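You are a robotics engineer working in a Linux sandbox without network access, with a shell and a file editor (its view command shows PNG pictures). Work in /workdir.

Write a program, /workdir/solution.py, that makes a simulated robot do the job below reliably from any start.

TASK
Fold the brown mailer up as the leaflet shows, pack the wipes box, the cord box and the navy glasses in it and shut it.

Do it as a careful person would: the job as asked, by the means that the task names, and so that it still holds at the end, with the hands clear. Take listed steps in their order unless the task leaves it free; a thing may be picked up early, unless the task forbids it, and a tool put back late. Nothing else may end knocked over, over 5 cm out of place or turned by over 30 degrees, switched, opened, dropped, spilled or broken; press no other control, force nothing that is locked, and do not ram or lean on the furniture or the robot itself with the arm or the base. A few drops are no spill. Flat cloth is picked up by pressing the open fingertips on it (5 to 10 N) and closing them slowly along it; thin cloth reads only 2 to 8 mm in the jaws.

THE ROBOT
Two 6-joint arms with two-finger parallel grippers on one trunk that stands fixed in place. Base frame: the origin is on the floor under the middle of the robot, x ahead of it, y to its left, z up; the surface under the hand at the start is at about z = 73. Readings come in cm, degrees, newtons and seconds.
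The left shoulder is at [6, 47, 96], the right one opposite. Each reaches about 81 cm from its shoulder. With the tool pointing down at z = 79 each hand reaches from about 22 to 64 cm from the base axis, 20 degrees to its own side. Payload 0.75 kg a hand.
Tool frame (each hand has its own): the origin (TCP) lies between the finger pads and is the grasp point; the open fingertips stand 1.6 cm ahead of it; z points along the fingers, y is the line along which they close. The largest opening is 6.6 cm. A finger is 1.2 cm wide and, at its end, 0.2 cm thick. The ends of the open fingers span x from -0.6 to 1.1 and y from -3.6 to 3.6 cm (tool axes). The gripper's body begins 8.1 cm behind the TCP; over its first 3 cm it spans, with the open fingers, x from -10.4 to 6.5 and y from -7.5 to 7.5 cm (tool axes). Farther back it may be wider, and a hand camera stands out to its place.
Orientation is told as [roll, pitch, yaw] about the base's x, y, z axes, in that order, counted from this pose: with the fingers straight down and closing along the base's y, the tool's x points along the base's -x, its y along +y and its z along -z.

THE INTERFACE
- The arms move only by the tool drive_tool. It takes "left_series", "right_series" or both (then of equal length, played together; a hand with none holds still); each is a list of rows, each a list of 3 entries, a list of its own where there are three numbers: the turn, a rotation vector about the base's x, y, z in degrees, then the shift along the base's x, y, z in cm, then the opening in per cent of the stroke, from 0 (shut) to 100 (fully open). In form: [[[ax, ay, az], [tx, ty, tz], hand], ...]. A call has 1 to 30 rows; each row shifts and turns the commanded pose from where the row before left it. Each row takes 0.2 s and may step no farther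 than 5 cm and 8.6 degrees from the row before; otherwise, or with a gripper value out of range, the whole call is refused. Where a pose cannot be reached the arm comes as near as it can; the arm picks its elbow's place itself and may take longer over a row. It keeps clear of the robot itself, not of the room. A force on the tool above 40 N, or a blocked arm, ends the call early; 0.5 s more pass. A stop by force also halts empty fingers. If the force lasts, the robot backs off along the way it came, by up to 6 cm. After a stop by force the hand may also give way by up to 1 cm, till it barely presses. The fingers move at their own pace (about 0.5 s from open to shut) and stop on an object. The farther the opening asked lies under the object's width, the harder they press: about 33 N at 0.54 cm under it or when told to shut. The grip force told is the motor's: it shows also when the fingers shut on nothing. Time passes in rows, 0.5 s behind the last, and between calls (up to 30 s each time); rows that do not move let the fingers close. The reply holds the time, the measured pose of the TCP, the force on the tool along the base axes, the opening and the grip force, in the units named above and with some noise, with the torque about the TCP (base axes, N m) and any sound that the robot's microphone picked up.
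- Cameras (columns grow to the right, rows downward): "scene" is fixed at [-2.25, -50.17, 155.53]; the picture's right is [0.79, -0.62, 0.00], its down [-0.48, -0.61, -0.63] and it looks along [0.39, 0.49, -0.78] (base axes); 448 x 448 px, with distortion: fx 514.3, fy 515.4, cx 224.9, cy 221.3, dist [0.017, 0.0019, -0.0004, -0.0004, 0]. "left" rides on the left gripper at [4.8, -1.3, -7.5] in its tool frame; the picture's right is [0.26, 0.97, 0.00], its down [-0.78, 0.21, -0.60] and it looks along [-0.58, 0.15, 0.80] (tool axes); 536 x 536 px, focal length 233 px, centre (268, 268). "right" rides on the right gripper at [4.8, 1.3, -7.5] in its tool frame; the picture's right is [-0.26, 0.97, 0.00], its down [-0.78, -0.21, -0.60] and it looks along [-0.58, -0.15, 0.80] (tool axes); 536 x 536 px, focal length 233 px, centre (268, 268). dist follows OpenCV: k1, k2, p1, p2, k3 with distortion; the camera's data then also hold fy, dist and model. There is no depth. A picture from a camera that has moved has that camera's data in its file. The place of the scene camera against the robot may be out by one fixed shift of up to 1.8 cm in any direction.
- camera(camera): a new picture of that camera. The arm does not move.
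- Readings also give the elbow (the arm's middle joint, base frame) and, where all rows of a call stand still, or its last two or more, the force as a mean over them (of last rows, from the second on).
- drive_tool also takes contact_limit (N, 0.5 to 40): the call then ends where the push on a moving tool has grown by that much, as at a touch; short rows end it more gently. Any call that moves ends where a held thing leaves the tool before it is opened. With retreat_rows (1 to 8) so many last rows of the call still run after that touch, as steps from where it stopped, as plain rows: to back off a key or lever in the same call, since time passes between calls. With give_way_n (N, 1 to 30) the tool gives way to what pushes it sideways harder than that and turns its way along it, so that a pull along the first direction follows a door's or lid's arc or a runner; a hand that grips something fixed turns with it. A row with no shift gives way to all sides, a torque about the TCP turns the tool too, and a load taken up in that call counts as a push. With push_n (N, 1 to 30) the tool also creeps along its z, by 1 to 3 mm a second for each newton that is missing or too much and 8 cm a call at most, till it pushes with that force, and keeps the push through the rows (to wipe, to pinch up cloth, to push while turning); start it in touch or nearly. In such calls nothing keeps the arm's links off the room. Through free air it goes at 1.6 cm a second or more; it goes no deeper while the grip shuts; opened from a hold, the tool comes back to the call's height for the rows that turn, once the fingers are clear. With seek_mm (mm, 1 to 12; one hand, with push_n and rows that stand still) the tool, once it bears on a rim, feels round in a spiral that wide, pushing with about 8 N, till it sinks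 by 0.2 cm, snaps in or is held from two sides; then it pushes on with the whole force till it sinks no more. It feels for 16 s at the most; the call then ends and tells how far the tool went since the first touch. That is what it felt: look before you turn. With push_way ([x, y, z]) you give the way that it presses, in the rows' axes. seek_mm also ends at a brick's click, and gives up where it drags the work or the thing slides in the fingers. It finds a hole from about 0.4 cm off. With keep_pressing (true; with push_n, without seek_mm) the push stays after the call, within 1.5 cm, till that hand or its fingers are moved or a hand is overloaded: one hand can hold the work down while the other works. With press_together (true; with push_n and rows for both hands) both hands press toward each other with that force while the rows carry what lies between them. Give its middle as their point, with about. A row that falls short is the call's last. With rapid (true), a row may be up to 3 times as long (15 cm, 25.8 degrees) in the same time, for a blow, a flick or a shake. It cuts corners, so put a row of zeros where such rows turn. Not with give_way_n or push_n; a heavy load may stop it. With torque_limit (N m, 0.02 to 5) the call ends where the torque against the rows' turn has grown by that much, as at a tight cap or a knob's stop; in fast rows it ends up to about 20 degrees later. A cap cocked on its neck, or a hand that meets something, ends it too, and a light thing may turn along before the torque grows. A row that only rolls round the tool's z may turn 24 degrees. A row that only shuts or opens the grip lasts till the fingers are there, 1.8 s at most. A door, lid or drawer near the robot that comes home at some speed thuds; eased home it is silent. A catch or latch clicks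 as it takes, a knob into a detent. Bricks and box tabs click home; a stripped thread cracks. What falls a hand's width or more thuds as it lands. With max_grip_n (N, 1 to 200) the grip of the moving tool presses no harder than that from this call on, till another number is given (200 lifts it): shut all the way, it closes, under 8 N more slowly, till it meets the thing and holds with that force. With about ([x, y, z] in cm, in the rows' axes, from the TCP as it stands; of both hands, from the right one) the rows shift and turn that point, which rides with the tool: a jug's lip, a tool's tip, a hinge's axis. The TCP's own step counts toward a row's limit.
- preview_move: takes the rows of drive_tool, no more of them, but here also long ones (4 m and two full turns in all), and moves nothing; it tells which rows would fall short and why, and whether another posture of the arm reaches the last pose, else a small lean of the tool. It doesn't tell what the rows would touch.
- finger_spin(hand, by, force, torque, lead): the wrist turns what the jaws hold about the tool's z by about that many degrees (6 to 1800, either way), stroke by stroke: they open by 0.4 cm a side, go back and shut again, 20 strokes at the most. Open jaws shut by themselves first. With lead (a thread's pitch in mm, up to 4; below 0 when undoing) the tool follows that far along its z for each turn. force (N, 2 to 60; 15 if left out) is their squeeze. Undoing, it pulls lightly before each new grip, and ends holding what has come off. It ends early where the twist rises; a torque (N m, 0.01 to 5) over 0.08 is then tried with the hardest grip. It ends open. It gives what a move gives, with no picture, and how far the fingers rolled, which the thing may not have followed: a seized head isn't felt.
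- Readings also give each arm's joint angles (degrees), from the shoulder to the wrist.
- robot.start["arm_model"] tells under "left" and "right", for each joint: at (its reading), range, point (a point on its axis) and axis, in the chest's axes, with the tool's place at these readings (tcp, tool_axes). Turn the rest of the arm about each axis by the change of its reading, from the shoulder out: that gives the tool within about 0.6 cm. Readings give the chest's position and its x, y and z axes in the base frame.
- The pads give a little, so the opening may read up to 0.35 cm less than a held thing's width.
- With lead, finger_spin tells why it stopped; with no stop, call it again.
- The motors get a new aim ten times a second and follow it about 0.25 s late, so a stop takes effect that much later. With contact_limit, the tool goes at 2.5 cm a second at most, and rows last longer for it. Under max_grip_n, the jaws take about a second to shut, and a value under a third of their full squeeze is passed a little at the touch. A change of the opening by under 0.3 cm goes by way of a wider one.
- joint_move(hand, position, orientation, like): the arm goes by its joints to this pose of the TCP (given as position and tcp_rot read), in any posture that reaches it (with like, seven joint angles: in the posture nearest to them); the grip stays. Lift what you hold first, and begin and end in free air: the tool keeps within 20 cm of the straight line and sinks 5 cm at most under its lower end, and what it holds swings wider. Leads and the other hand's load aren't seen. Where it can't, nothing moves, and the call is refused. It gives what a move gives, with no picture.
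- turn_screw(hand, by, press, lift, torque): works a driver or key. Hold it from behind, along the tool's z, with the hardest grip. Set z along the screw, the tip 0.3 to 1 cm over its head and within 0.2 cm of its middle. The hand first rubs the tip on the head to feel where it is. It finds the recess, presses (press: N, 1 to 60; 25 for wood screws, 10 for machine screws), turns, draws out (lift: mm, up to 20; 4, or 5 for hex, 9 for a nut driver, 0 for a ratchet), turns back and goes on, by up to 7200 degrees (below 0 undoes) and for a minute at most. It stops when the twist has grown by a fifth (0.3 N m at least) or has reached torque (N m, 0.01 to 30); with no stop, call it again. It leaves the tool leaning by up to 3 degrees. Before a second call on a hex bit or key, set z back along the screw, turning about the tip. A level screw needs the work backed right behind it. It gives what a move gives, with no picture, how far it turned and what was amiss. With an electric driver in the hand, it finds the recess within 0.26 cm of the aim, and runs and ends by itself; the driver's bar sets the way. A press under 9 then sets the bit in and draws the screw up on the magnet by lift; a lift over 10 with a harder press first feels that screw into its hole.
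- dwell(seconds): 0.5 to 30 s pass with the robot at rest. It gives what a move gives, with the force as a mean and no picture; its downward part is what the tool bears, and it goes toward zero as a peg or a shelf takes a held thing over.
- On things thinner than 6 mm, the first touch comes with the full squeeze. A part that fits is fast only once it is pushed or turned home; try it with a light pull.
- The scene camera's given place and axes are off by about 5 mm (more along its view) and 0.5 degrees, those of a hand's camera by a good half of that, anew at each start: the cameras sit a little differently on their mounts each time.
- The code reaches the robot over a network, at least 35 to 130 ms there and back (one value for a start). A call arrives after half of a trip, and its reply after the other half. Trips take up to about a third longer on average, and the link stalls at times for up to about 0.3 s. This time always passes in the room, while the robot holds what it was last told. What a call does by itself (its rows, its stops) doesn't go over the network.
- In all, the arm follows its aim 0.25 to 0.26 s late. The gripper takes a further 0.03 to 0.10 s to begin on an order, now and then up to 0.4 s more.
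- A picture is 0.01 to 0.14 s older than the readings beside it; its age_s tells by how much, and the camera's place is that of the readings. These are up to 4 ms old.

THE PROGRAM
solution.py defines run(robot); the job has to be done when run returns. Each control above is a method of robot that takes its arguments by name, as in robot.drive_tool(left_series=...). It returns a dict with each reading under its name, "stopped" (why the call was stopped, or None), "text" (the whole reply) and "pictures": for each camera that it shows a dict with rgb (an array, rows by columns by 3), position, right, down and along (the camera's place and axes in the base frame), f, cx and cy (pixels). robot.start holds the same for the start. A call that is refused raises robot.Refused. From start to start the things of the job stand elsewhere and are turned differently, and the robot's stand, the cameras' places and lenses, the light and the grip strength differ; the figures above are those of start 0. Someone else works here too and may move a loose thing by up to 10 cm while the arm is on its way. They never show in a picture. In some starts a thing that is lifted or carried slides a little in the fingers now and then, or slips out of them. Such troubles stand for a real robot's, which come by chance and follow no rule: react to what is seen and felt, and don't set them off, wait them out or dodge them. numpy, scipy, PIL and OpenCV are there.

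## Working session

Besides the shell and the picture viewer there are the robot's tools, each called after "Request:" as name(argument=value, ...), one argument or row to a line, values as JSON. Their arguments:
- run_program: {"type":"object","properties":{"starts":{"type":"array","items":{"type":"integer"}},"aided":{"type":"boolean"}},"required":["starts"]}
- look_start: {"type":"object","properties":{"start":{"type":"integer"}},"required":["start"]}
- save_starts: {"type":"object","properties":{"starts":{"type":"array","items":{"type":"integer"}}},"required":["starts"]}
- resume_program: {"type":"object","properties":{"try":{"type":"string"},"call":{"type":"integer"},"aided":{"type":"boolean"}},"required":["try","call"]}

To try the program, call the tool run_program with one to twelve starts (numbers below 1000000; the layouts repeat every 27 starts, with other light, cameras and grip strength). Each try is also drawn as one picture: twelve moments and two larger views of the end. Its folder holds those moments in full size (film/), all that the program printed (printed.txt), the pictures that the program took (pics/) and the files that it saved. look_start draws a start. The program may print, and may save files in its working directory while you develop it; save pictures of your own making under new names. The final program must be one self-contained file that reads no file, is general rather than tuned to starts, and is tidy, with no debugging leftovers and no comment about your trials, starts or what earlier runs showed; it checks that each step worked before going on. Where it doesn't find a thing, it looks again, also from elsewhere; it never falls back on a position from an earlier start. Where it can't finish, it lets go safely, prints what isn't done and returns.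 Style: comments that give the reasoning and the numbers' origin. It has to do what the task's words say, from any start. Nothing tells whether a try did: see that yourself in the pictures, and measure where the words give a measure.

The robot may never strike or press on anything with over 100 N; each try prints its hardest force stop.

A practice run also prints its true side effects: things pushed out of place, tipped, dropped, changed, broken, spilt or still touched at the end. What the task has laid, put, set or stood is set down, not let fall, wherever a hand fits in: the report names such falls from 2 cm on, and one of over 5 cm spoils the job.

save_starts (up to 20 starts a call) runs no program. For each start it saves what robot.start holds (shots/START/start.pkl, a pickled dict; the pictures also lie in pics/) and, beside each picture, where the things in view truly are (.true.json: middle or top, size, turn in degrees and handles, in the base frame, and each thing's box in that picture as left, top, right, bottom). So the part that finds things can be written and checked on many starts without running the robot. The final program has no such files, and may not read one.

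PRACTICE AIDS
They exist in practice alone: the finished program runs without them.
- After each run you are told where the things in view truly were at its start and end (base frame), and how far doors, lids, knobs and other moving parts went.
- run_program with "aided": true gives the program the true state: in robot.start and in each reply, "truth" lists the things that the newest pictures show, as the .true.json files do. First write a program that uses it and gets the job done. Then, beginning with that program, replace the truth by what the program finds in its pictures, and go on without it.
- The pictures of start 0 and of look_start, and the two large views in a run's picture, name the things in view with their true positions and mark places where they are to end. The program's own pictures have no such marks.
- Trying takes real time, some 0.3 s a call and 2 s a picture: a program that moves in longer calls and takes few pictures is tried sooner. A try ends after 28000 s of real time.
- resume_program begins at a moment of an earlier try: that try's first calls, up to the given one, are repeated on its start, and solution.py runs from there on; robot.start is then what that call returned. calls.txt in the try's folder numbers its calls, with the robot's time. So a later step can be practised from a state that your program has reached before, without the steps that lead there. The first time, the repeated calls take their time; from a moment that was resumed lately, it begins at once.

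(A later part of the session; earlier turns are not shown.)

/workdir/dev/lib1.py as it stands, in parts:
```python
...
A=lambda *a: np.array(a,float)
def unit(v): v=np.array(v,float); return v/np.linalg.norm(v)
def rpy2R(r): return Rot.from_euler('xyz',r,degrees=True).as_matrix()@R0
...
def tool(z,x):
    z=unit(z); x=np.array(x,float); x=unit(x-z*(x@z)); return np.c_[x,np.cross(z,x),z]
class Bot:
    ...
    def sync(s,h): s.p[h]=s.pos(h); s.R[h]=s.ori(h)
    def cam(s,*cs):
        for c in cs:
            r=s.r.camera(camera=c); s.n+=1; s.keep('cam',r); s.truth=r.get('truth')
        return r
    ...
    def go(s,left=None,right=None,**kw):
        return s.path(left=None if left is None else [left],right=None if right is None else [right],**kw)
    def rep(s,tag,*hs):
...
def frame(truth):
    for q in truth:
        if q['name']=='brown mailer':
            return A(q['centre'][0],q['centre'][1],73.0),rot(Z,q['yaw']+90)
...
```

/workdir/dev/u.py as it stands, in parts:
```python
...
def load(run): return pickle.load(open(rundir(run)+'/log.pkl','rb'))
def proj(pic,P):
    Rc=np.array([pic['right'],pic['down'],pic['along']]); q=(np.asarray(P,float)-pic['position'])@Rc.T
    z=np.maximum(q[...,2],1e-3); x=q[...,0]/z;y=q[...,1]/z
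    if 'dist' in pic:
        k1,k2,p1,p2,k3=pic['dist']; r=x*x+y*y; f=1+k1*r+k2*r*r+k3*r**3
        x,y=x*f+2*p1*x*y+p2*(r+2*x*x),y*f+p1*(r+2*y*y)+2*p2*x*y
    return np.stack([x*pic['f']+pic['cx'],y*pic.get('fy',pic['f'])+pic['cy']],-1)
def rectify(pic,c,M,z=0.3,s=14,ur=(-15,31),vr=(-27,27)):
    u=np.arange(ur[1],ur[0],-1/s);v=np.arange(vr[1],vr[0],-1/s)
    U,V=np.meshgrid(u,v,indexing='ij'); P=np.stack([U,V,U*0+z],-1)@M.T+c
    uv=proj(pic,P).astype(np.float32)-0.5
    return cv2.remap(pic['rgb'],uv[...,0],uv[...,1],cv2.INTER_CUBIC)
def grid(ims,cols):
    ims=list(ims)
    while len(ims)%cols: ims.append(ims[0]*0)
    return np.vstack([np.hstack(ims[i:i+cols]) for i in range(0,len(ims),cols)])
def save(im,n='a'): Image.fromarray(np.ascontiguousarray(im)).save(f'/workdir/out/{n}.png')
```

View /workdir/out/a.png

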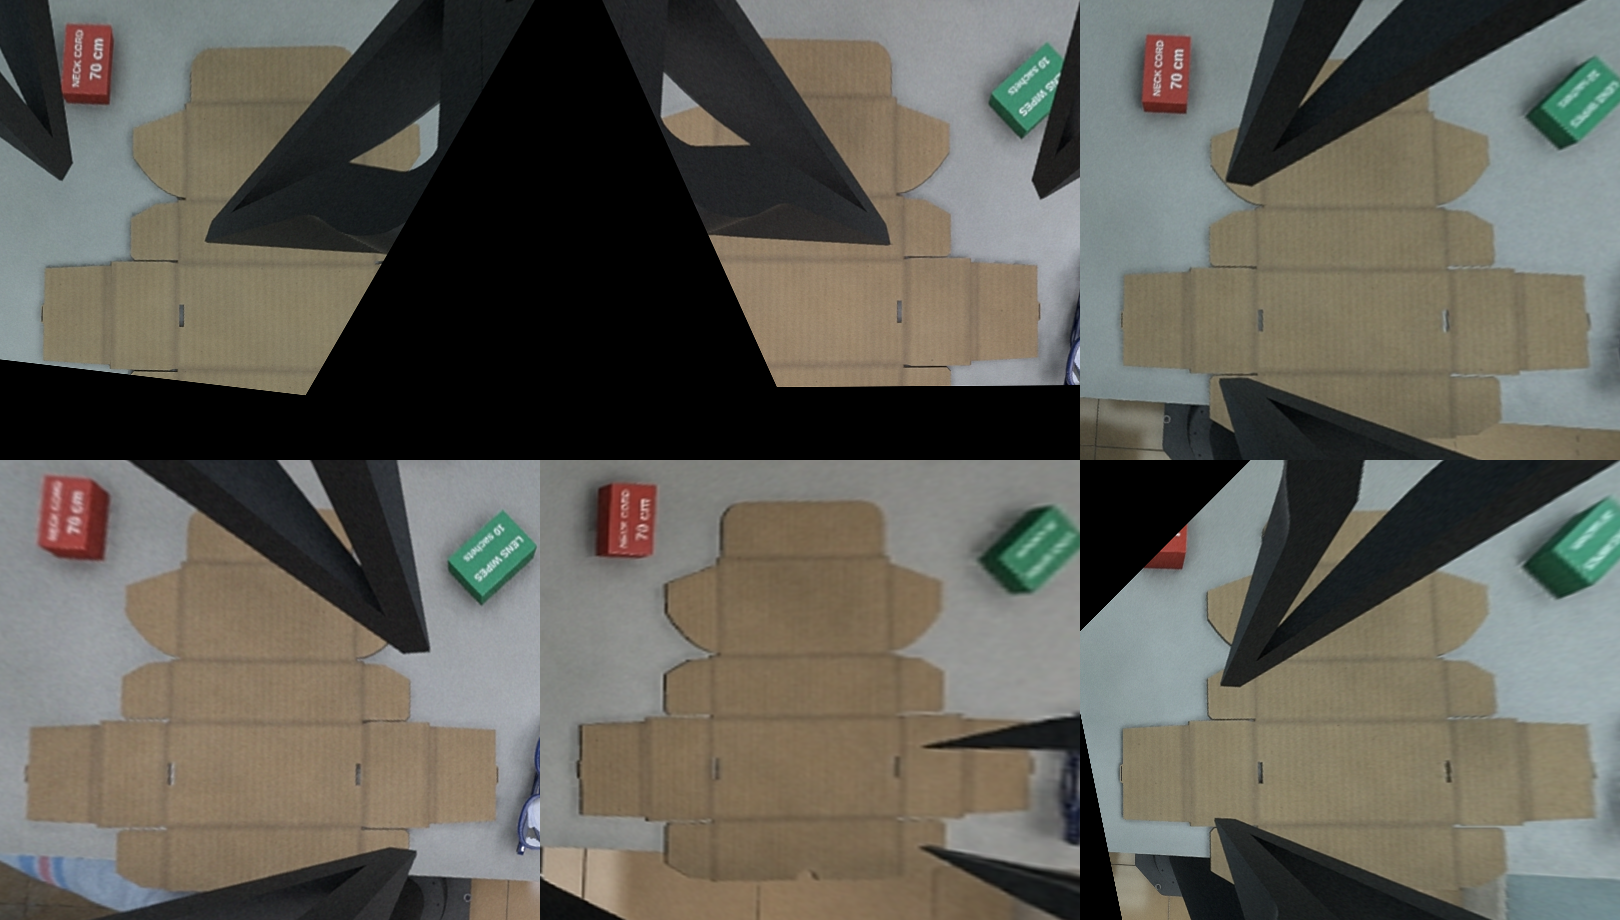

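```bash
cd /workdir; cat > dev/fit0.py <<'E'
from u import *
from scipy.optimize import least_squares
from scipy.ndimage import map_coordinates
half=[(-11.4,1.2),(-11.4,9.5),(-11.3,11.3),(-9.6,14.1),(-6,14.1),(-5.4,13.5),None,(-5.15,14.5),(-5.15,16.12),None,(-4.7,16.9),(-4.7,22.95),(-1.2,22.95),None,(1.2,22.95),(4.7,22.95),(4.7,16.9),None,(5.15,16.12),(5.15,14.5),None,(5.4,13.5),(6,14.1),(9.6,14.1),(11.3,11.3),None,(12.3,10.8),(14,12.7),(16.3,13.8),(18.5,13.8),(20.8,8.7),None,(21.5,8.1),(25,8.1),None,(27.05,6),(27.05,0)]
def pts():
    P=[];N=[]
    for sg in(1,-1):
        for a,b in zip(half,half[1:]):
            if a is None or b is None: continue
            a=A(*a);b=A(*b);n=max(1,int(np.linalg.norm(b-a)/0.4)); t=unit(b-a)
            for i in range(n):
                p=a+(b-a)*(i+.5)/n; P.append([p[0],p[1]*sg,0.3]); N.append([-t[1],t[0]*sg,0])
    return np.array(P),np.array(N)
P0,N0=pts()
def brown(rgb):
    f=cv2.GaussianBlur(rgb.astype(np.float32),(0,0),0.7)
    return f[...,0]-f[...,2], f.max(-1)
def moved(pic,x,about):
    R=Rot.from_rotvec(x[:3],degrees=True).as_matrix(); q=dict(pic)
    for k in('right','down','along'): q[k]=R@pic[k]
    q['position']=about+R@(pic['position']-about)+x[3:6]
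    if len(x)>6: q['f']=pic['f']*(1+x[6]/100)
    return q
def fit(pic,c,M,about,nx=6):
    B,V=brown(pic['rgb']); P=P0@M.T+c; N=N0@M.T; x=np.zeros(nx)
    dark=cv2.dilate(cv2.morphologyEx((V<70).astype(np.uint8),cv2.MORPH_OPEN,np.ones((9,9))),np.ones((7,7)))
    for rad in(20,14,8,5,3,3):
        q=moved(pic,x,about); a=proj(q,P); T=np.cross(N,Z); t=proj(q,P+.1*T)-a; t/=np.linalg.norm(t,axis=1)[:,None]; n=np.c_[-t[:,1],t[:,0]]
        n*=np.sign(((proj(q,P+.1*N)-a)*n).sum(1))[:,None]
        s=np.arange(-rad-1,rad+1.01,.25); xy=a[:,None]+n[:,None]*s[None,:,None]-.5
        pr=np.mean([map_coordinates(B,[xy[...,1]+k*t[:,1:],xy[...,0]+k*t[:,:1]],order=1) for k in(-1,0,1)],0); g=pr[:,:-8]-pr[:,8:]; i=g.argmax(1); off=s[4:-4][i]
        e=a+n*off[:,None]
        ok=(g.max(1)>8)&(a>4).all(1)&(a<B.shape[0]-4).all(1)&(map_coordinates(dark,[e[:,1],e[:,0]],order=0)==0)
        f=lambda x:np.r_[((proj(moved(pic,x,about),P[ok])-e[ok])*n[ok]).sum(1),x*0.05]
        r=least_squares(f,x,loss='cauchy',f_scale=rad/5); x=r.x
    return x,ok.sum(),np.median(abs(r.fun))
if __name__=='__main__':
    L=load(4); c,M=frame(L[0]['truth']); c=A(33.8,1.34,73); ims=[]
    for r in L:
        if r['kind']!='cam': last=r;continue
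        for k,p in r['pictures'].items():
            if r['n']>17: continue
            ab=A(*last[k+'_position']) if k!='scene' else p['position']
            x,n,m=fit(p,c,M,ab); x7,_,m7=fit(p,c,M,ab,7)
            Rt=rpy2R(last[k+'_tcp_rot']) if k!='scene' else np.eye(3)
            print(r['n'],k,x,n,round(m,2),'tool',x[:3]@Rt,x[3:]@Rt,'| f',x7[6].round(2),round(m7,2))
            if r['n'] in(6,7,13,14):
                s=20;im=rectify(moved(p,x,ab),c,M,s=s,ur=(-13,29),vr=(-1,24) if k=='left' else (-24,1)).copy()
                if k=='right': im=im[:,::-1].copy()
                for q in P0: cv2.circle(im,(int((24-q[1])*s),int((29-q[0])*s)),1,(255,0,0),-1)
                ims.append(im)
    save(grid(ims,4))
E
cd dev; python3 fit0.py
```

```text
2 left [ 2.15 -2.29  0.11 -0.06 -0.31 -0.1 ] 165 0.3 tool [-2.52 -1.43 -1.22] [-0.09 -0.31  0.07] | f 0.53 0.31
3 right [-1.57 -1.42  0.36 -0.23  0.36 -0.13] 161 0.29 tool [ 1.93 -0.8   0.5 ] [0.03 0.41 0.16] | f -18.83 0.29
4 scene [-0.04 -0.16 -0.61  0.38  0.59  0.8 ] 234 0.26 tool [-0.04 -0.16 -0.61] [0.38 0.59 0.8 ] | f 1.12 0.26
6 left [ 2.97 -2.63  0.02 -0.32 -0.52  0.05] 151 0.53 tool [-3.55 -1.47 -0.99] [ 0.14 -0.6  -0.01] | f -14.23 0.47
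7 right [-1.93 -1.62  0.38 -0.39  0.4  -0.05] 147 0.5 tool [ 2.38 -0.88  0.25] [0.21 0.51 0.11] | f -12.25 0.48
9 left [ 1.31 -1.73  0.15  0.32 -0.29  0.38] 219 0.5 tool [-1.64  1.27 -0.66] [-0.18  0.3  -0.46] | f 7.12 0.49
10 right [-0.78 -1.32  0.15 -0.01 -0.06 -0.04] 215 0.43 tool [1.32 0.77 0.22] [0.04 0.01 0.05] | f 3.96 0.46
11 scene [-0.09 -0.08 -0.65  0.51  0.66  0.77] 254 0.26 tool [-0.09 -0.08 -0.65] [0.51 0.66 0.77] | f 1.32 0.26
13 left [ 1.1  -1.52 -0.36 -0.04  0.01  0.24] 223 0.52 tool [-1.53  1.11  0.31] [ 0.01 -0.05 -0.24] | f 4.35 0.52
14 right [-1.51 -0.65  0.53 -0.13  0.13  0.34] 207 0.5 tool [ 0.64  1.51 -0.51] [-0.13  0.13 -0.34] | f 2.71 0.51
16 left [ 1.5  -0.04 -0.79 -0.78  0.02 -0.35] 168 0.25 tool [0.54 1.51 0.54] [ 0.26 -0.77  0.25] | f -1.56 0.24
17 right [-1.3  -1.04  0.29 -0.18  0.65 -0.04] 132 0.3 tool [ 1.3  -1.04 -0.3 ] [0.18 0.65 0.03] | f -6.88 0.27
```

View /workdir/out/a.png

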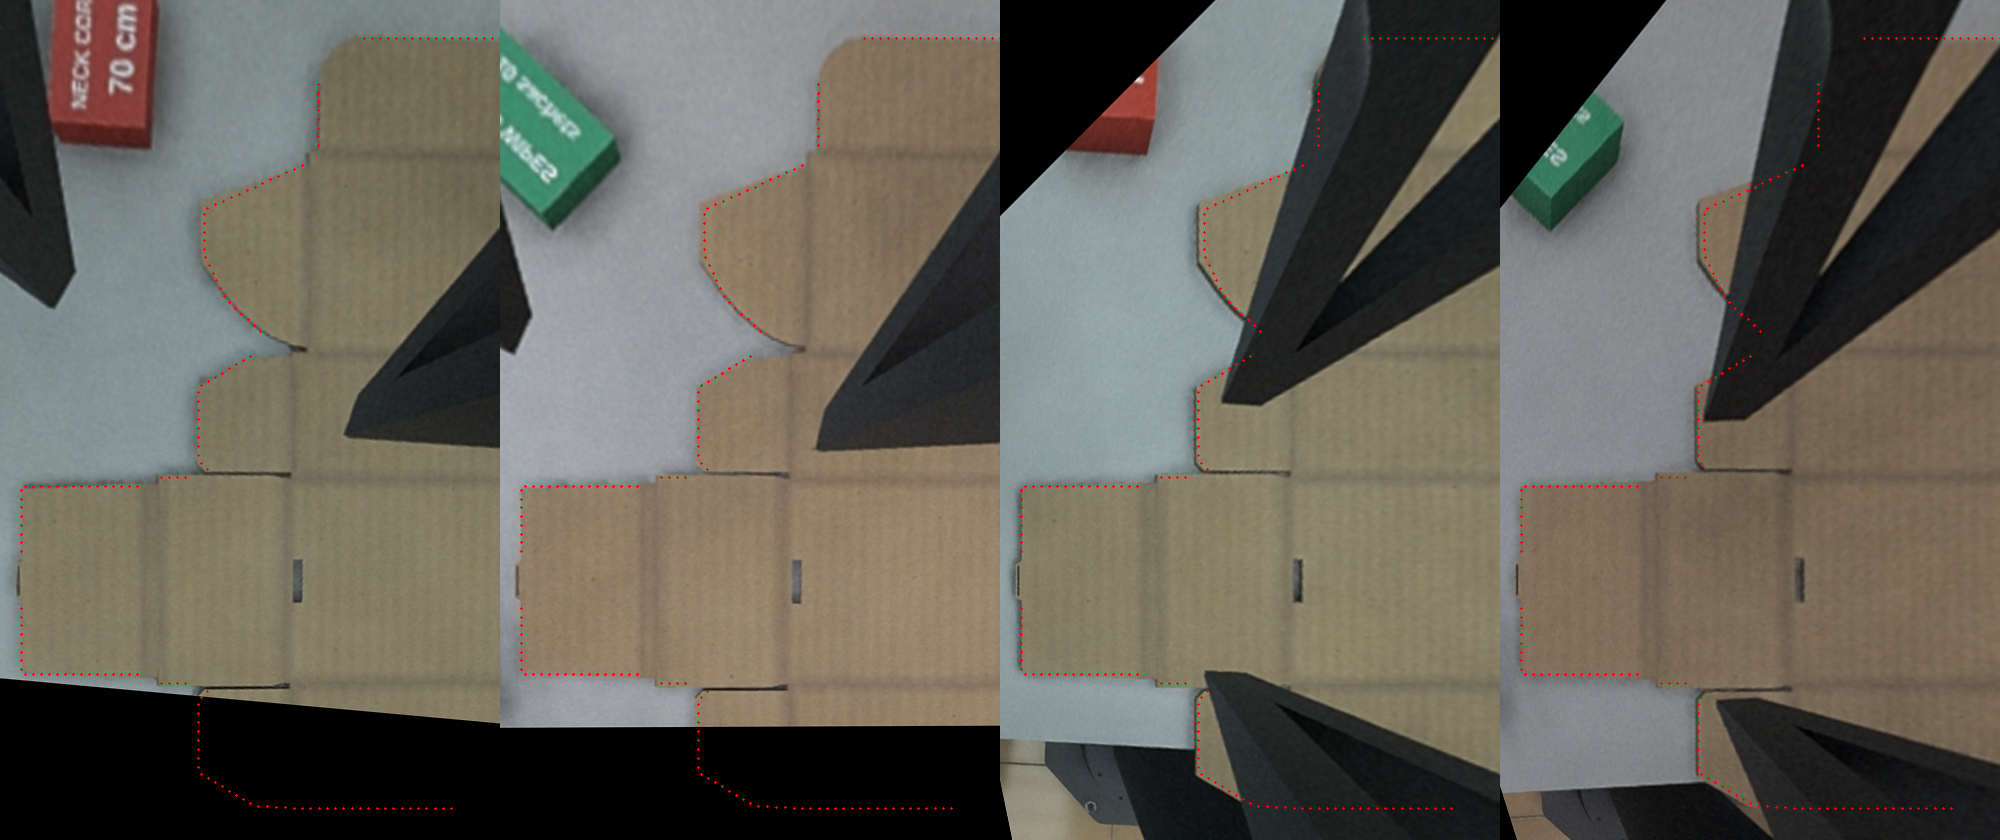

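```bash
cd /workdir; cat >> dev/lib1.py <<'E'
class Fr:
    """poses in the mailer's frame, given by a point of the fingertip"""
    def __init__(s,c,M): s.c=c;s.M=M
    def __call__(s,p,R,g=None,off=(0,0,1.6)):
        Rw=s.M@R; return (s.c+s.M@A(*p)-Rw@A(*off),Rw,g)
def sph(az,el):
    """tool z that points toward azimuth az (mailer frame) and el below the level"""
    a,e=np.radians([az,el]); return A(np.cos(a)*np.cos(e),np.sin(a)*np.cos(e),-np.sin(e))
E
cat > dev/e02.py <<'E'
def main(b):
    F=Fr(*frame(b.last['truth']))
    RR=tool(sph(90,60),-X)
    RL=tool(sph(-90,35),-X)
    lo=(0,3.4*np.sign(-RL[2,1]),1.6)
    b.go(left=F([0,26,12],RL,100,lo),right=F([0,-2,10],RR,0))
    b.cam('left','scene')
    b.go(left=F([0,26,3],RL,100,lo),right=F([0,-2,2],RR,0),step=2);b.rep('a',*H)
    for z in(1,0.5,0,-.5,-1,-1.5,-2):
        b.go(right=F([0,-2,z],RR,0),hold=2);b.rep(z,'right')
    for z in(2,1,0.5,0,-.5,-1):
        b.go(left=F([0,26,z],RL,100,lo),hold=2);b.rep(z,'left')
    b.cam('left','right')
    for v in(24,23,22.5,22,21.5,21):
        b.go(left=F([0,v,-.7],RL,100,lo),step=.5,hold=2);b.rep(v,'left')
    b.cam('left','right')
    for z in(0,.5,1,1.5,2):
        b.go(left=F([0,21,z],RL,100,lo),step=.5,hold=2);b.rep(z,'left')
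    b.cam('left','right','scene');b.rep('e',*H)
E
cat dev/lib1.py dev/e02.py > solution.py
```

```text
(no output)
```

Request:
run_program(
  starts=[5],
  aided=true,
)

```text
start 5: the program ran to its end; ended at 36 s after 35 calls; force stops 2, the hardest at 45 N; side effects: none; picture: runs/005_start5/film.png
truly, at the start (base frame, cm): brown mailer middle [33.8, 1.3, 73.1], turned -87.0 degrees; wipes box middle [56.7, -19.9, 73.8], turned 136.0 degrees; brown mailer inside top [34.2, 1.4, 73.3], turned -87.0 degrees; cord box middle [57.9, 21.3, 73.8], turned 0.0 degrees; navy glasses middle [33.9, -26.8, 74.3], turned -11.0 degrees; brown mailer left outer wall middle [33.1, 14.3, 73.1], turned to -0.0 degrees (shut 90.0, open 0.0); brown mailer left back ear middle [41.3, 13.5, 73.1], turned to 0.0 degrees (shut 90.0, open 0.0); brown mailer left wall top middle [32.9, 17.8, 73.1], turned to -0.0 degrees (shut 90.0, open 0.0); brown mailer back wall middle [42.1, 1.8, 73.1], turned to -0.0 degrees (shut 90.0, open 0.0); brown mailer left front ear middle [25.0, 12.6, 73.1], turned to -0.0 degrees (shut 90.0, open 0.0); brown mailer front wall middle [25.5, 0.9, 73.1], turned to -0.0 degrees (shut 90.0, open 0.0); navy glasses right temple middle [33.5, -25.9, 73.8], turned to 87.6 degrees (shut 88.0, open 0.0); brown mailer left inner wall middle [32.7, 21.2, 73.1], turned to -0.0 degrees (shut 90.0, open 0.0); navy glasses left temple middle [34.5, -26.0, 73.2], turned to 85.0 degrees (shut 85.0, open 0.0); brown mailer left lid wing middle [49.6, 13.2, 73.1], turned to 0.0 degrees (shut 90.0, open 0.0); orange sunglasses middle [39.6, -44.9, 73.9], turned -87.0 degrees
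truly, at the end (base frame, cm): brown mailer middle [35.0, -0.5, 73.1], turned -87.0 degrees; wipes box middle [56.7, -19.9, 73.8], turned 136.0 degrees; brown mailer inside top [35.4, -0.5, 73.3], turned -87.0 degrees; cord box middle [57.9, 21.3, 73.8], turned 0.0 degrees; navy glasses middle [33.9, -26.8, 74.3], turned -11.0 degrees; brown mailer left inner wall middle [34.0, 19.3, 73.2], turned to 0.0 degrees (shut 90.0, open 0.0); brown mailer front wall middle [26.7, -0.9, 73.2], turned to 0.1 degrees (shut 90.0, open 0.0); brown mailer left wall top middle [34.2, 15.9, 73.2], turned to -0.0 degrees (shut 90.0, open 0.0); brown mailer back wall middle [43.3, -0.1, 73.1], turned to -0.0 degrees (shut 90.0, open 0.0); brown mailer left outer wall middle [34.3, 12.4, 73.2], turned to 0.0 degrees (shut 90.0, open 0.0); brown mailer right outer wall middle [35.6, -13.5, 73.1], turned to -0.0 degrees (shut 90.0, open 0.0); brown mailer left front ear middle [26.2, 10.8, 73.2], turned to 0.0 degrees (shut 90.0, open 0.0); brown mailer right front ear middle [27.4, -12.7, 73.2], turned to 0.0 degrees (shut 90.0, open 0.0); brown mailer right back ear middle [43.7, -11.9, 73.2], turned to 0.1 degrees (shut 90.0, open 0.0); brown mailer left back ear middle [42.5, 11.6, 73.2], turned to 0.0 degrees (shut 90.0, open 0.0); brown mailer right wall top middle [35.8, -17.0, 73.2], turned to 0.0 degrees (shut 90.0, open 0.0)
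truly, parts that move: brown mailer left outer wall turns from 90 (shut) to 0 (open) degrees: -0 at the start, -0 to 0.3 on the way, 0 at the end; brown mailer left back ear turns from 90 (shut) to 0 (open) degrees: 0 at the start, 0 to 0 on the way, 0 at the end; brown mailer left wall top turns from 90 (shut) to 0 (open) degrees: -0 at the start, -0 to 0.2 on the way, -0 at the end; brown mailer back wall turns from 90 (shut) to 0 (open) degrees: -0 at the start, -0 to 0.1 on the way, -0 at the end; brown mailer left front ear turns from 90 (shut) to 0 (open) degrees: -0 at the start, -0 to -0 on the way, 0 at the end; brown mailer front wall turns from 90 (shut) to 0 (open) degrees: -0 at the start, -0 to 0.1 on the way, 0.1 at the end; navy glasses right temple turns from 88 (shut) to 0 (open) degrees: 87.6 at the start, 87.6 to 87.6 on the way, 87.6 at the end; brown mailer left inner wall turns from 90 (shut) to 0 (open) degrees: -0 at the start, -0 to 0.2 on the way, 0 at the end
4.2, 2.2, 73.1] -87.0 t0
14 0.5: l p[32.04 26.59 77.95] e[-0.43 -0.04  0.75] F[-0.98  0.07  1.22] g6.6 | M[34.2, 2.2, 73.1] -87.0 t0
15 0: l p[32.08 26.57 77.48] e[-0.39 -0.06  0.78] F[-1.08  0.18  1.16] g6.6 | M[34.2, 2.2, 73.1] -87.0 t0
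16 -0.5: l p[32.04 26.6  77.  ] e[-0.43 -0.03  0.8 ] F[-1.94  1.48  3.55] g6.58 | M[34.3, 2.2, 73.1] -87.0 t0
17 -1: l p[32.07 26.7  76.96] e[-0.4   0.07  1.26] F[-5.37  7.17 15.66] g6.45 | M[34.3, 2.2, 73.1] -87.0 t0
20 24: l p[32.96 25.54 77.01] e[0.38 0.91 1.01] F[-3.29 10.3  12.66] g6.5 | M[34.3, 2.2, 73.1] -87.0 t0
21 23: l p[33.04 24.75 77.  ] e[0.41 1.12 1.  ] F[-4.45 13.8  14.36] g6.53 | M[34.3, 2.3, 73.1] -87.0 t0
22 22.5: l p[33.07 24.75 76.97] e[0.41 1.62 0.97] F[-8.12 21.69 22.57] g6.47 | M[34.3, 2.3, 73.1] -87.0 t0
  # 23 ['stops so far: 1, the hardest at 45 N', 'stopped in row 3 (left hand): the force on the tool passed its limit at 45 N (the readings are from after the stop); the commanded pose is now the measured one']
23 22: l p[33.15 24.71 77.05] e[0. 0. 0.] F[-11.56  28.31  29.23] g6.58 | M[34.4, 2.2, 73.1] -87.0 t0
  # 24 ['stops so far: 2, the hardest at 45 N', 'stopped in row 7 (left hand): the force on the tool passed its limit at 40 N (the readings are from after the stop); the commanded pose is now the measured one']
24 21.5: l p[33.5  23.47 77.04] e[0. 0. 0.] F[-0.5 -0.3  1.9] g6.55 | M[34.7, 0.9, 73.1] -88.0 t0
  # 25 ['stops so far: 2, the hardest at 45 N']
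25 21: l p[33.62 22.06 76.97] e[0.89 0.43 0.97] F[-1.41  5.67 17.19] g6.38 | M[35.0, -0.5, 73.2] -87.0 t0
  # 28 ['stops so far: 2, the hardest at 45 N']
28 0: l p[33.56 21.97 77.03] e[0.83 0.34 0.33] F[ 3.41 -1.03  4.07] g6.5 | M[35.0, -0.5, 73.1] -87.0 t0
  # 29 ['stops so far: 2, the hardest at 45 N']
29 0.5: l p[33.31 21.95 77.06] e[ 0.58  0.32 -0.14] F[ 2.05 -0.03  0.03] g6.58 | M[35.0, -0.5, 73.1] -87.0 t0
  # 30 ['stops so far: 2, the hardest at 45 N']
30 1: l p[33.02 21.92 77.28] e[ 0.29  0.29 -0.42] F[ 1.03 -0.17 -2.14] g6.6 | M[35.0, -0.5, 73.1] -87.0 t0
  # 31 ['stops so far: 2, the hardest at 45 N']
31 1.5: l p[32.9  21.93 77.82] e[ 0.17  0.3  -0.38] F[ 1.37 -0.48 -1.76] g6.6 | M[35.0, -0.5, 73.1] -87.0 t0
  # 32 ['stops so far: 2, the hardest at 45 N']
32 2: l p[32.92 21.93 78.3 ] e[ 0.19  0.3  -0.4 ] F[ 1.24 -0.47 -2.01] g6.6 | M[35.0, -0.5, 73.1] -87.0 t0
35 e: l p[32.92 21.93 78.3 ] e[ 0.19  0.3  -0.4 ] F[ 1.24 -0.47 -2.01] g6.6 r p[34.75 -1.1  75.  ] e[0.8  0.4  2.61] F[-0.01 -0.19  0.17] g0.0 | M[35.0, -0.5, 73.1] -87.0 t0
```

```bash
cd /workdir; python3 dev/mont.py l 3: 3 448
```

```text
runs/005_start5 9
```

View /workdir/out/m.png

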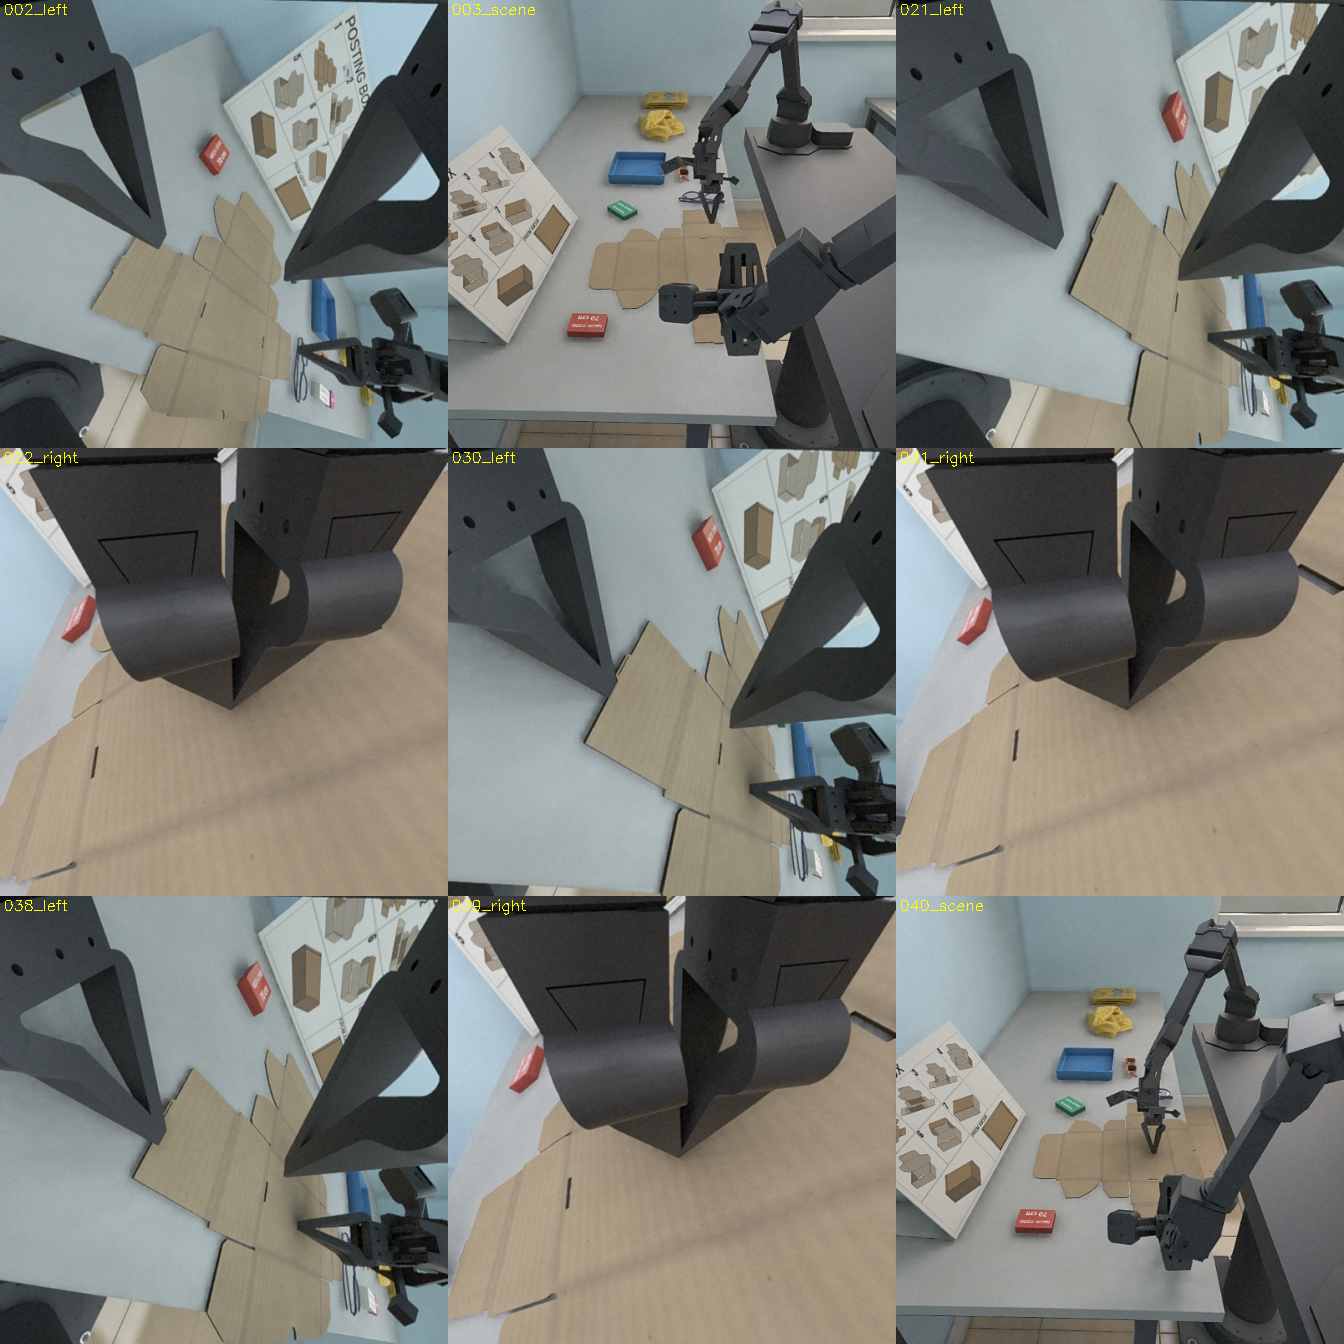

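```bash
cd /workdir; head -14 runs/005_start5/printed.txt; cd dev; python3 - <<'E'
from u import *
L=load(5)
for r in L:
    if r['kind']=='move': print(r['n'],r['time_s'],r['right_position'],r['right_tcp_rot'],r['right_wrist_force'],r['right_joint angles'],'|',r['left_tcp_rot'],r['left_joint angles'])
E
```

```text
4 a: l p[32.06 26.52 80.57] e[-0.41 -0.11  0.87] F[-0.2 -0.1  1.3] g6.6 r p[34.05 -1.66 76.92] e[ 0.1  -0.16  0.53] F[1.1 0.1 0.6] g0.0 | M[33.8, 1.3, 73.1] -87.0 t0
5 1: r p[33.95 -1.73 75.76] e[ 0.   -0.23  0.37] F[0.4  0.41 1.  ] g0.0 | M[33.8, 1.3, 73.1] -87.0 t0
6 0.5: r p[33.91 -1.82 75.13] e[-0.04 -0.32  0.24] F[-0.49 -0.42  1.16] g0.0 | M[33.8, 1.3, 73.1] -87.0 t0
7 0: r p[33.94 -1.74 74.96] e[-0.01 -0.24  0.57] F[-0.49 -2.21  4.33] g0.0 | M[33.8, 1.4, 73.1] -87.0 t0
8 -0.5: r p[33.98 -1.67 74.92] e[ 0.03 -0.17  1.03] F[-2.61 -5.71 11.88] g0.0 | M[33.8, 1.5, 73.1] -87.0 t0
9 -1: r p[34.08 -1.49 74.91] e[0.13 0.01 1.52] F[-3.28 -7.49 17.09] g0.0 | M[33.9, 1.7, 73.1] -87.0 t0
10 -1.5: r p[34.24 -1.2  74.89] e[0.29 0.3  2.  ] F[-4.73 -8.47 20.58] g0.0 | M[34.1, 1.9, 73.1] -87.0 t0
11 -2: r p[34.41 -1.02 74.89] e[0.46 0.48 2.5 ] F[-5.42 -9.9  24.39] g0.0 | M[34.2, 2.2, 73.1] -87.0 t0
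12 2: l p[32.05 26.58 79.52] e[-0.42 -0.05  0.82] F[-1.17  0.04  1.37] g6.6 | M[34.2, 2.2, 73.1] -87.0 t0
13 1: l p[32.03 26.61 78.44] e[-0.44 -0.02  0.74] F[-1.2   0.03  1.36] g6.6 | M[34.2, 2.2, 73.1] -87.0 t0
14 0.5: l p[32.04 26.59 77.95] e[-0.43 -0.04  0.75] F[-0.98  0.07  1.22] g6.6 | M[34.2, 2.2, 73.1] -87.0 t0
15 0: l p[32.08 26.57 77.48] e[-0.39 -0.06  0.78] F[-1.08  0.18  1.16] g6.6 | M[34.2, 2.2, 73.1] -87.0 t0
16 -0.5: l p[32.04 26.6  77.  ] e[-0.43 -0.03  0.8 ] F[-1.94  1.48  3.55] g6.58 | M[34.3, 2.2, 73.1] -87.0 t0
17 -1: l p[32.07 26.7  76.96] e[-0.4   0.07  1.26] F[-5.37  7.17 15.66] g6.45 | M[34.3, 2.2, 73.1] -87.0 t0
1 2.4 [33.68, -2.16, 84.25] [29.2, 0.1, 2.5] [-1.2, -2.1, 0.8] [51.3, 30.6, 0.0, 94.2, 32.4, 37.1, 25.7] | [-55.2, -0.4, 3.5] [9.2, 4.7, 0.0, 139.8, 77.2, 55.2, -46.8]
4 4.1 [34.05, -1.66, 76.92] [30.1, -0.5, 2.3] [1.1, 0.1, 0.6] [51.3, 40.0, 0.0, 94.4, 42.9, 28.5, 13.6] | [-55.8, 0.4, 3.5] [9.0, 24.5, 0.0, 140.8, 91.8, 54.0, -71.7]
5 5.3 [33.95, -1.73, 75.76] [30.1, -0.3, 2.3] [1.4, 0.1, 0.2] [51.3, 41.4, 0.0, 94.5, 44.7, 27.6, 11.6] | [-55.8, 0.5, 3.6] [9.0, 24.8, 0.0, 140.8, 92.1, 54.0, -71.8]
6 6.5 [33.91, -1.82, 75.13] [29.9, -0.2, 2.2] [-0.9, -0.7, 0.7] [51.3, 42.1, 0.0, 94.5, 45.4, 27.1, 10.9] | [-55.8, 0.5, 3.6] [9.0, 24.8, 0.0, 140.7, 92.1, 54.0, -71.8]
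7 7.6 [33.94, -1.74, 74.96] [30.1, -0.3, 2.2] [-1.1, -2.3, 3.9] [51.3, 42.4, 0.0, 94.5, 46.3, 26.8, 10.0] | [-55.8, 0.5, 3.6] [9.0, 24.8, 0.0, 140.7, 92.1, 54.0, -71.8]
8 8.8 [33.98, -1.67, 74.92] [30.5, -0.4, 2.1] [-2.7, -5.9, 11.6] [51.3, 42.6, 0.0, 94.4, 47.1, 26.6, 9.2] | [-55.8, 0.5, 3.6] [9.0, 24.8, 0.0, 140.7, 92.1, 54.0, -71.8]
9 10.0 [34.08, -1.49, 74.91] [31.0, -0.6, 2.1] [-4.5, -8.2, 16.8] [51.2, 42.8, 0.0, 94.3, 48.3, 26.3, 8.1] | [-55.8, 0.5, 3.6] [9.0, 24.8, 0.0, 140.7, 92.1, 54.0, -71.8]
10 11.2 [34.24, -1.2, 74.89] [31.5, -0.8, 2.0] [-4.9, -8.5, 20.3] [51.2, 43.1, 0.0, 93.8, 49.2, 26.1, 7.2] | [-55.8, 0.5, 3.6] [9.0, 24.8, 0.0, 140.7, 92.1, 54.0, -71.8]
11 12.3 [34.41, -1.02, 74.89] [31.9, -1.0, 2.1] [-5.9, -9.9, 24.2] [51.2, 43.3, 0.0, 93.5, 50.0, 26.0, 6.4] | [-55.8, 0.4, 3.7] [9.0, 24.8, 0.0, 140.6, 92.1, 54.0, -71.8]
12 13.5 [34.42, -1.0, 74.89] [32.0, -1.0, 2.0] [-5.4, -8.8, 24.6] [51.2, 43.4, 0.0, 93.5, 50.0, 26.0, 6.3] | [-55.7, 0.6, 3.7] [9.0, 26.9, 0.0, 140.5, 93.4, 54.0, -74.0]
13 14.7 [34.43, -0.99, 74.89] [32.0, -1.0, 2.0] [-6.5, -10.3, 23.2] [51.2, 43.4, 0.0, 93.4, 50.0, 26.0, 6.3] | [-55.6, 0.6, 3.8] [9.0, 29.4, 0.0, 140.2, 95.0, 54.0, -76.6]
14 15.9 [34.44, -0.98, 74.89] [32.0, -1.0, 2.0] [-6.5, -9.7, 23.7] [51.2, 43.4, 0.0, 93.4, 50.0, 26.0, 6.3] | [-55.6, 0.6, 3.7] [9.0, 30.5, 0.0, 139.8, 95.4, 54.1, -77.6]
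15 17.0 [34.41, -0.97, 74.9] [32.0, -1.1, 2.0] [-5.0, -9.7, 23.9] [51.2, 43.4, 0.0, 93.4, 50.0, 25.9, 6.3] | [-55.6, 0.6, 3.7] [9.0, 31.6, 0.0, 139.5, 96.0, 54.1, -78.5]
16 18.2 [34.41, -0.97, 74.9] [32.0, -1.1, 2.0] [-5.1, -8.8, 24.5] [51.2, 43.4, 0.0, 93.4, 50.0, 25.9, 6.3] | [-55.7, 0.6, 3.8] [8.9, 32.8, 0.0, 139.3, 96.7, 54.4, -79.7]
17 19.4 [34.43, -0.96, 74.89] [32.0, -1.1, 2.0] [-4.3, -9.0, 23.4] [51.2, 43.4, 0.0, 93.4, 50.0, 25.9, 6.3] | [-56.4, 0.6, 3.8] [8.4, 33.4, 0.0, 139.2, 96.8, 55.2, -80.4]
20 21.5 [34.44, -0.94, 74.89] [32.0, -1.1, 2.0] [-5.3, -8.1, 22.5] [51.2, 43.5, 0.0, 93.3, 50.1, 25.9, 6.3] | [-56.0, 0.3, 5.7] [11.1, 33.2, 0.0, 138.2, 100.7, 54.0, -79.5]
21 23.1 [34.46, -0.93, 74.89] [32.1, -1.1, 2.0] [-4.9, -10.6, 23.9] [51.2, 43.5, 0.0, 93.3, 50.1, 25.9, 6.3] | [-55.9, 0.1, 5.6] [12.8, 33.2, 0.0, 137.7, 102.0, 53.5, -79.2]
22 24.5 [34.49, -0.91, 74.88] [32.1, -1.1, 2.0] [-5.0, -9.2, 23.6] [51.2, 43.5, 0.0, 93.3, 50.1, 25.9, 6.3] | [-55.8, 0.5, 5.9] [12.8, 33.2, 0.0, 137.7, 102.2, 53.4, -78.8]
23 25.5 [34.51, -0.92, 74.93] [32.1, -1.2, 2.1] [-1.5, -2.0, 4.7] [51.2, 43.4, 0.0, 93.3, 50.0, 25.9, 6.2] | [-55.9, 0.6, 6.1] [12.8, 33.2, 0.0, 137.7, 102.3, 53.5, -78.5]
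24 27.3 [34.62, -1.01, 74.97] [32.0, -1.4, 2.1] [-0.8, -0.1, 0.0] [51.0, 43.4, 0.0, 93.3, 49.7, 25.9, 6.2] | [-56.3, -0.3, 5.3] [15.1, 33.7, 0.0, 136.3, 103.8, 53.3, -78.6]
25 29.2 [34.76, -1.13, 74.98] [31.9, -1.4, 2.1] [0.8, -0.4, 0.8] [50.8, 43.3, 0.0, 93.3, 49.5, 26.1, 6.3] | [-56.4, -0.9, 4.7] [17.8, 34.1, 0.0, 135.0, 105.7, 52.8, -78.5]
28 30.8 [34.75, -1.12, 74.99] [31.9, -1.4, 2.1] [0.5, -0.6, 0.3] [50.8, 43.4, 0.0, 93.2, 49.5, 26.1, 6.3] | [-55.7, -0.9, 4.5] [18.3, 33.6, 0.0, 135.0, 105.4, 51.9, -77.7]
29 32.0 [34.75, -1.12, 74.99] [31.9, -1.4, 2.1] [-0.3, 0.4, -0.1] [50.9, 43.4, 0.0, 93.2, 49.5, 26.1, 6.3] | [-55.0, -0.3, 4.0] [18.5, 33.1, 0.0, 135.0, 104.2, 51.2, -76.3]
30 33.1 [34.75, -1.11, 74.99] [31.9, -1.4, 2.1] [-0.9, -0.8, 1.2] [50.9, 43.4, 0.0, 93.2, 49.5, 26.1, 6.3] | [-54.7, 0.0, 3.6] [18.7, 32.4, 0.0, 135.4, 103.3, 50.9, -75.3]
31 34.3 [34.75, -1.1, 75.0] [31.9, -1.4, 2.1] [-0.2, 0.1, 0.9] [50.9, 43.4, 0.0, 93.2, 49.5, 26.1, 6.3] | [-54.7, 0.1, 3.4] [18.7, 31.2, 0.0, 135.8, 102.5, 50.8, -74.2]
32 35.5 [34.75, -1.1, 75.0] [31.9, -1.4, 2.1] [0.5, 0.6, -0.4] [50.9, 43.4, 0.0, 93.2, 49.5, 26.1, 6.3] | [-54.7, 0.1, 3.4] [18.7, 30.2, 0.0, 135.9, 101.8, 50.6, -73.1]
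```

```bash
cd /workdir; cat >> dev/lib1.py <<'E'
SIDE={'left':1,'right':-1}
UP=np.hypot(5.955,30); UP0=np.degrees(np.arctan2(5.955,30)); FORE=30.; HAND=19.97
def Rx(a): c,s=np.cos(np.radians(a)),np.sin(np.radians(a)); return np.array([[1,0,0],[0,c,-s],[0,s,c]])
def Ry(a): c,s=np.cos(np.radians(a)),np.sin(np.radians(a)); return np.array([[c,0,s],[0,1,0],[-s,0,c]])
def Rz(a): c,s=np.cos(np.radians(a)),np.sin(np.radians(a)); return np.array([[c,-s,0],[s,c,0],[0,0,1]])
FL=np.array([[0,0,1.],[0,1,0],[-1,0,0]])
def fk(h,q,full=False):
    sh=A(6,47*SIDE[h],96); R1=Rz(q[0]); R2=R1@Ry(q[1]); el=sh+R2@A(5.955,0,30); R3=R2@Ry(q[2]-90); w=el+R3[:,0]*FORE
    R4=R3@Rx(q[3]); R5=R4@Ry(q[4]); R6=R5@Rx(q[5]); p=w+R6[:,0]*HAND
    if full: return p,R6@FL,np.array([sh,sh,el,w,w,w]),np.array([Z,R1[:,1],R1[:,1],R3[:,0],R4[:,1],R5[:,0]])
    return p,R6@FL
def ik(h,p,R):
    d=p-R[:,2]*HAND-A(6,47*SIDE[h],96); r=np.hypot(*d[:2]); L=np.linalg.norm(d)
    if L>UP+FORE-.02: return np.full(6,np.nan)
    q0=np.degrees(np.arctan2(d[1],d[0]))
    a=np.degrees(np.arccos((UP**2+L*L-FORE**2)/(2*UP*L))); e=np.degrees(np.arccos((UP**2+FORE**2-L*L)/(2*UP*FORE)))
    q1=np.degrees(np.arctan2(r,d[2]))-a-UP0; q2=180-e+UP0
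    W=(Rz(q0)@Ry(q1+q2-90)).T@R@FL.T
    return A(q0,q1,q2,*np.degrees([np.arctan2(W[1,0],-W[2,0]),np.arccos(np.clip(W[0,0],-1,1)),np.arctan2(W[0,1],W[0,2])]))
def joints(r,h):
    q=np.delete(np.array(r[h+'_joint angles'],float),2)
    return q*A(-1,1,1,-1,1,-1) if h=='left' else q
E
cd dev; python3 - <<'E'
from u import *
for run in (4,5):
  L=load(run)
  for h in H:
    pq=None
    for r in L[:22]:
        if r['kind']=='cam': continue
        q=joints(r,h); p,R=fk(h,q); qm=ik(h,A(*r[h+'_position']),rpy2R(r[h+'_tcp_rot'])); qc=ik(h,*r['cmd'][h][:2])
        if pq is not None and abs(qc-pq).max()>.01: print(r['n'],h[0],abs(qm-q).max().round(2),'dq',qc-pq,'err',qm-qc)
        pq=qc
E
```

```text
1 l 0.05 dq [  5.4    2.79   8.89 -11.61   9.19  26.68] err [-0.12 -0.92 -0.27 -0.28 -0.09 -0.27]
5 l 0.09 dq [  7.94  13.44 -18.18   6.42  -3.41   7.05] err [ 0.22 -1.    1.5  -0.89 -0.28  0.15]
8 l 0.06 dq [-11.86 -20.18  20.82  14.3   -2.74  56.24] err [ 0.95  1.76 -2.09 -1.61  2.03  0.41]
12 l 0.09 dq [  6.25  -0.88  23.39  -9.12 -34.5    7.56] err [ 0.4   0.13 -1.13 -1.22  2.56  1.09]
15 l 0.06 dq [ 14.92   1.19  20.1  -83.86 -15.76  87.83] err [ 0.17 -0.49 -1.25  3.8   1.75 -3.64]
18 l 0.1 dq [ -7.88   8.05  -7.83 -18.18   3.11   9.22] err [ 0.7  -0.6   0.2   3.2   0.96 -3.14]
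1 r 0.07 dq [22.46  8.51  1.54 10.88 11.35  1.05] err [-0.01 -0.99  0.97 -0.37 -0.24  0.16]
5 r 0.07 dq [ -4.72  19.49 -28.86  -5.39   0.75  -3.36] err [ 0.05 -0.97  1.76  0.14 -0.74  0.36]
8 r 0.06 dq [ 10.27 -23.46  26.9  -14.69  -5.38 -58.04] err [-0.83  1.36 -1.36  1.29  1.23 -0.55]
12 r 0.09 dq [ -4.34   1.34  19.64   9.12 -32.97  -5.66] err [-0.47 -0.69 -0.53  1.29  1.4  -1.09]
15 r 0.13 dq [  7.76  14.81 -22.09   0.     7.28  97.76] err [-0.06 -1.09  1.83 -0.76 -0.83 -0.09]
21 r 0.12 dq [  0.   0.   0.   0.   0. -90.] err [-0.33 -0.52  1.02  1.12  0.18 -0.55]
1 l 0.05 dq [ 44.78 -19.22  68.96 -77.59 -29.6  102.2 ] err [-0.19 -1.79 -0.11  0.41  0.03 -1.82]
4 l 0.17 dq [  0.    19.8   -0.25 -14.21  -1.84  24.06] err [-0.06 -1.78  1.24 -0.18  0.67 -0.97]
12 l 0.06 dq [ 0.    2.32 -0.42 -1.41  0.08  2.36] err [ 0.02 -1.71  1.34 -0.23  0.6  -1.04]
13 l 0.06 dq [ 0.    2.32 -0.5  -1.35  0.12  2.26] err [ 0.02 -1.57  1.45 -0.45  0.51 -0.77]
14 l 0.13 dq [ 0.    1.16 -0.28 -0.65  0.07  1.09] err [-0.01 -1.55  1.39 -0.33  0.53 -0.83]
15 l 0.11 dq [ 0.    1.16 -0.3  -0.63  0.08  1.07] err [-0.04 -1.59  1.34 -0.29  0.52 -0.94]
16 l 0.19 dq [ 0.    1.16 -0.32 -0.61  0.09  1.04] err [ 0.04 -1.57  1.51 -0.45  0.64 -0.71]
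17 l 0.05 dq [ 0.    1.15 -0.33 -0.6   0.1   1.01] err [ 0.58 -2.16  1.72  0.23  1.36 -1.1 ]
20 l 0.08 dq [-4.25 -0.54 -0.78 -3.31 -0.76 -1.52] err [ 2.1  -1.84  1.59 -0.43  0.88 -0.53]
21 l 0.22 dq [-2.06  0.1  -0.6  -1.71 -0.4  -0.54] err [ 2.44 -1.9   1.72 -0.16  0.83 -0.22]
1 r 0.14 dq [ 27.06  14.13   9.91  33.17 -43.72   0.89] err [-0.01 -0.84  1.54 -0.81 -0.39  0.9 ]
4 r 0.22 dq [  0.     9.61   0.85   9.92  -8.26 -11.81] err [ 0.   -1.04  0.83 -0.45 -0.63  0.82]
5 r 0.05 dq [ 0.    1.34 -0.18  1.48 -0.84 -1.68] err [-0.01 -0.93  1.05  0.1  -0.69  0.32]
6 r 0.08 dq [ 0.    0.68 -0.11  0.75 -0.4  -0.85] err [-0.   -0.86  1.16 -0.04 -0.75  0.52]
7 r 0.26 dq [ 0.    0.69 -0.13  0.76 -0.39 -0.86] err [ 0.01 -1.24  1.19 -0.11 -0.64  0.66]
8 r 0.09 dq [ 0.    0.69 -0.14  0.77 -0.38 -0.87] err [-0.03 -1.84  1.43  0.23 -0.57  0.48]
9 r 0.06 dq [ 0.    0.7  -0.16  0.78 -0.37 -0.88] err [-0.05 -2.34  1.42  0.55 -0.46  0.23]
10 r 0.16 dq [ 0.    0.71 -0.18  0.79 -0.35 -0.88] err [-0.03 -2.68  1.1   0.61 -0.32  0.4 ]
11 r 0.17 dq [ 0.    0.71 -0.19  0.8  -0.34 -0.89] err [-0.12 -3.12  0.9   0.52 -0.02  0.43]
```

```bash
cd /workdir; cat >> dev/lib1.py <<'E'
def fine(b,n=2,**T):
    """servo on the readings; afterwards the tracked command is taken to be the target (offset kept)"""
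    b.go(**T)
    for i in range(n):
        for h in T: b.sync(h)
        if max(np.linalg.norm(b.p[h]-T[h][0]) for h in T)<0.1: break
        b.go(**T)
    for h in T: b.sync(h)
E
cat > dev/e03.py <<'E'
def main(b):
    F=Fr(*frame(b.last['truth']))
    RR=tool(sph(90,60),-Z)
    RL=tool(sph(-90,35),-X)
    lo=(0,3.4*np.sign(-RL[2,1]),1.6)
    b.go(left=F([2.5,26,12],RL,100,lo),right=F([0,-2,10],RR,100))
    b.go(left=F([2.5,26,3],RL,100,lo),right=F([0,-2,3],RR,100))
    fine(b,left=F([2.5,24,1],RL,100,lo),right=F([0,-2,1.5],RR,100));b.rep('a',*H)
    b.go(right=F([0,-2,-.3],RR,100),hold=2);b.rep('p','right')
    for z in(.5,.35,.2):
        b.go(left=F([2.5,23.5+z,z],RL,100,lo),hold=2);b.rep(z,'left')
    b.cam('left','right')
    for v in(23.3,23,22.7,22.4,22.1,21.8):
        b.go(left=F([2.5,v,.25],RL,100,lo),step=.5,hold=2);b.rep(v,'left')
    b.cam('left','right')
    for z in(.6,1,1.5,2,2.5,3):
        b.go(left=F([2.5,21.8-z*.15,z],RL,100,lo),step=.5,hold=2);b.rep(z,'left')
    b.cam('left','right');b.rep('e',*H)
    for v,z in((20,3),(18,3),(16,3.5),(14,4),(12,4.5),(11,4.5),(10,4.5),(12,5),(14,4),(16,3),(20,3)):
        b.go(left=F([2.5,v,z],RL,100 if v>17 else 0,lo if v>17 else (0,0,1.6)),step=1,hold=2);b.rep((v,z),'left')
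        if v in(10,16): b.cam('right')
    b.cam('scene');b.rep('e',*H)
E
cat dev/lib1.py dev/e03.py > solution.py
```

```text
(no output)
```

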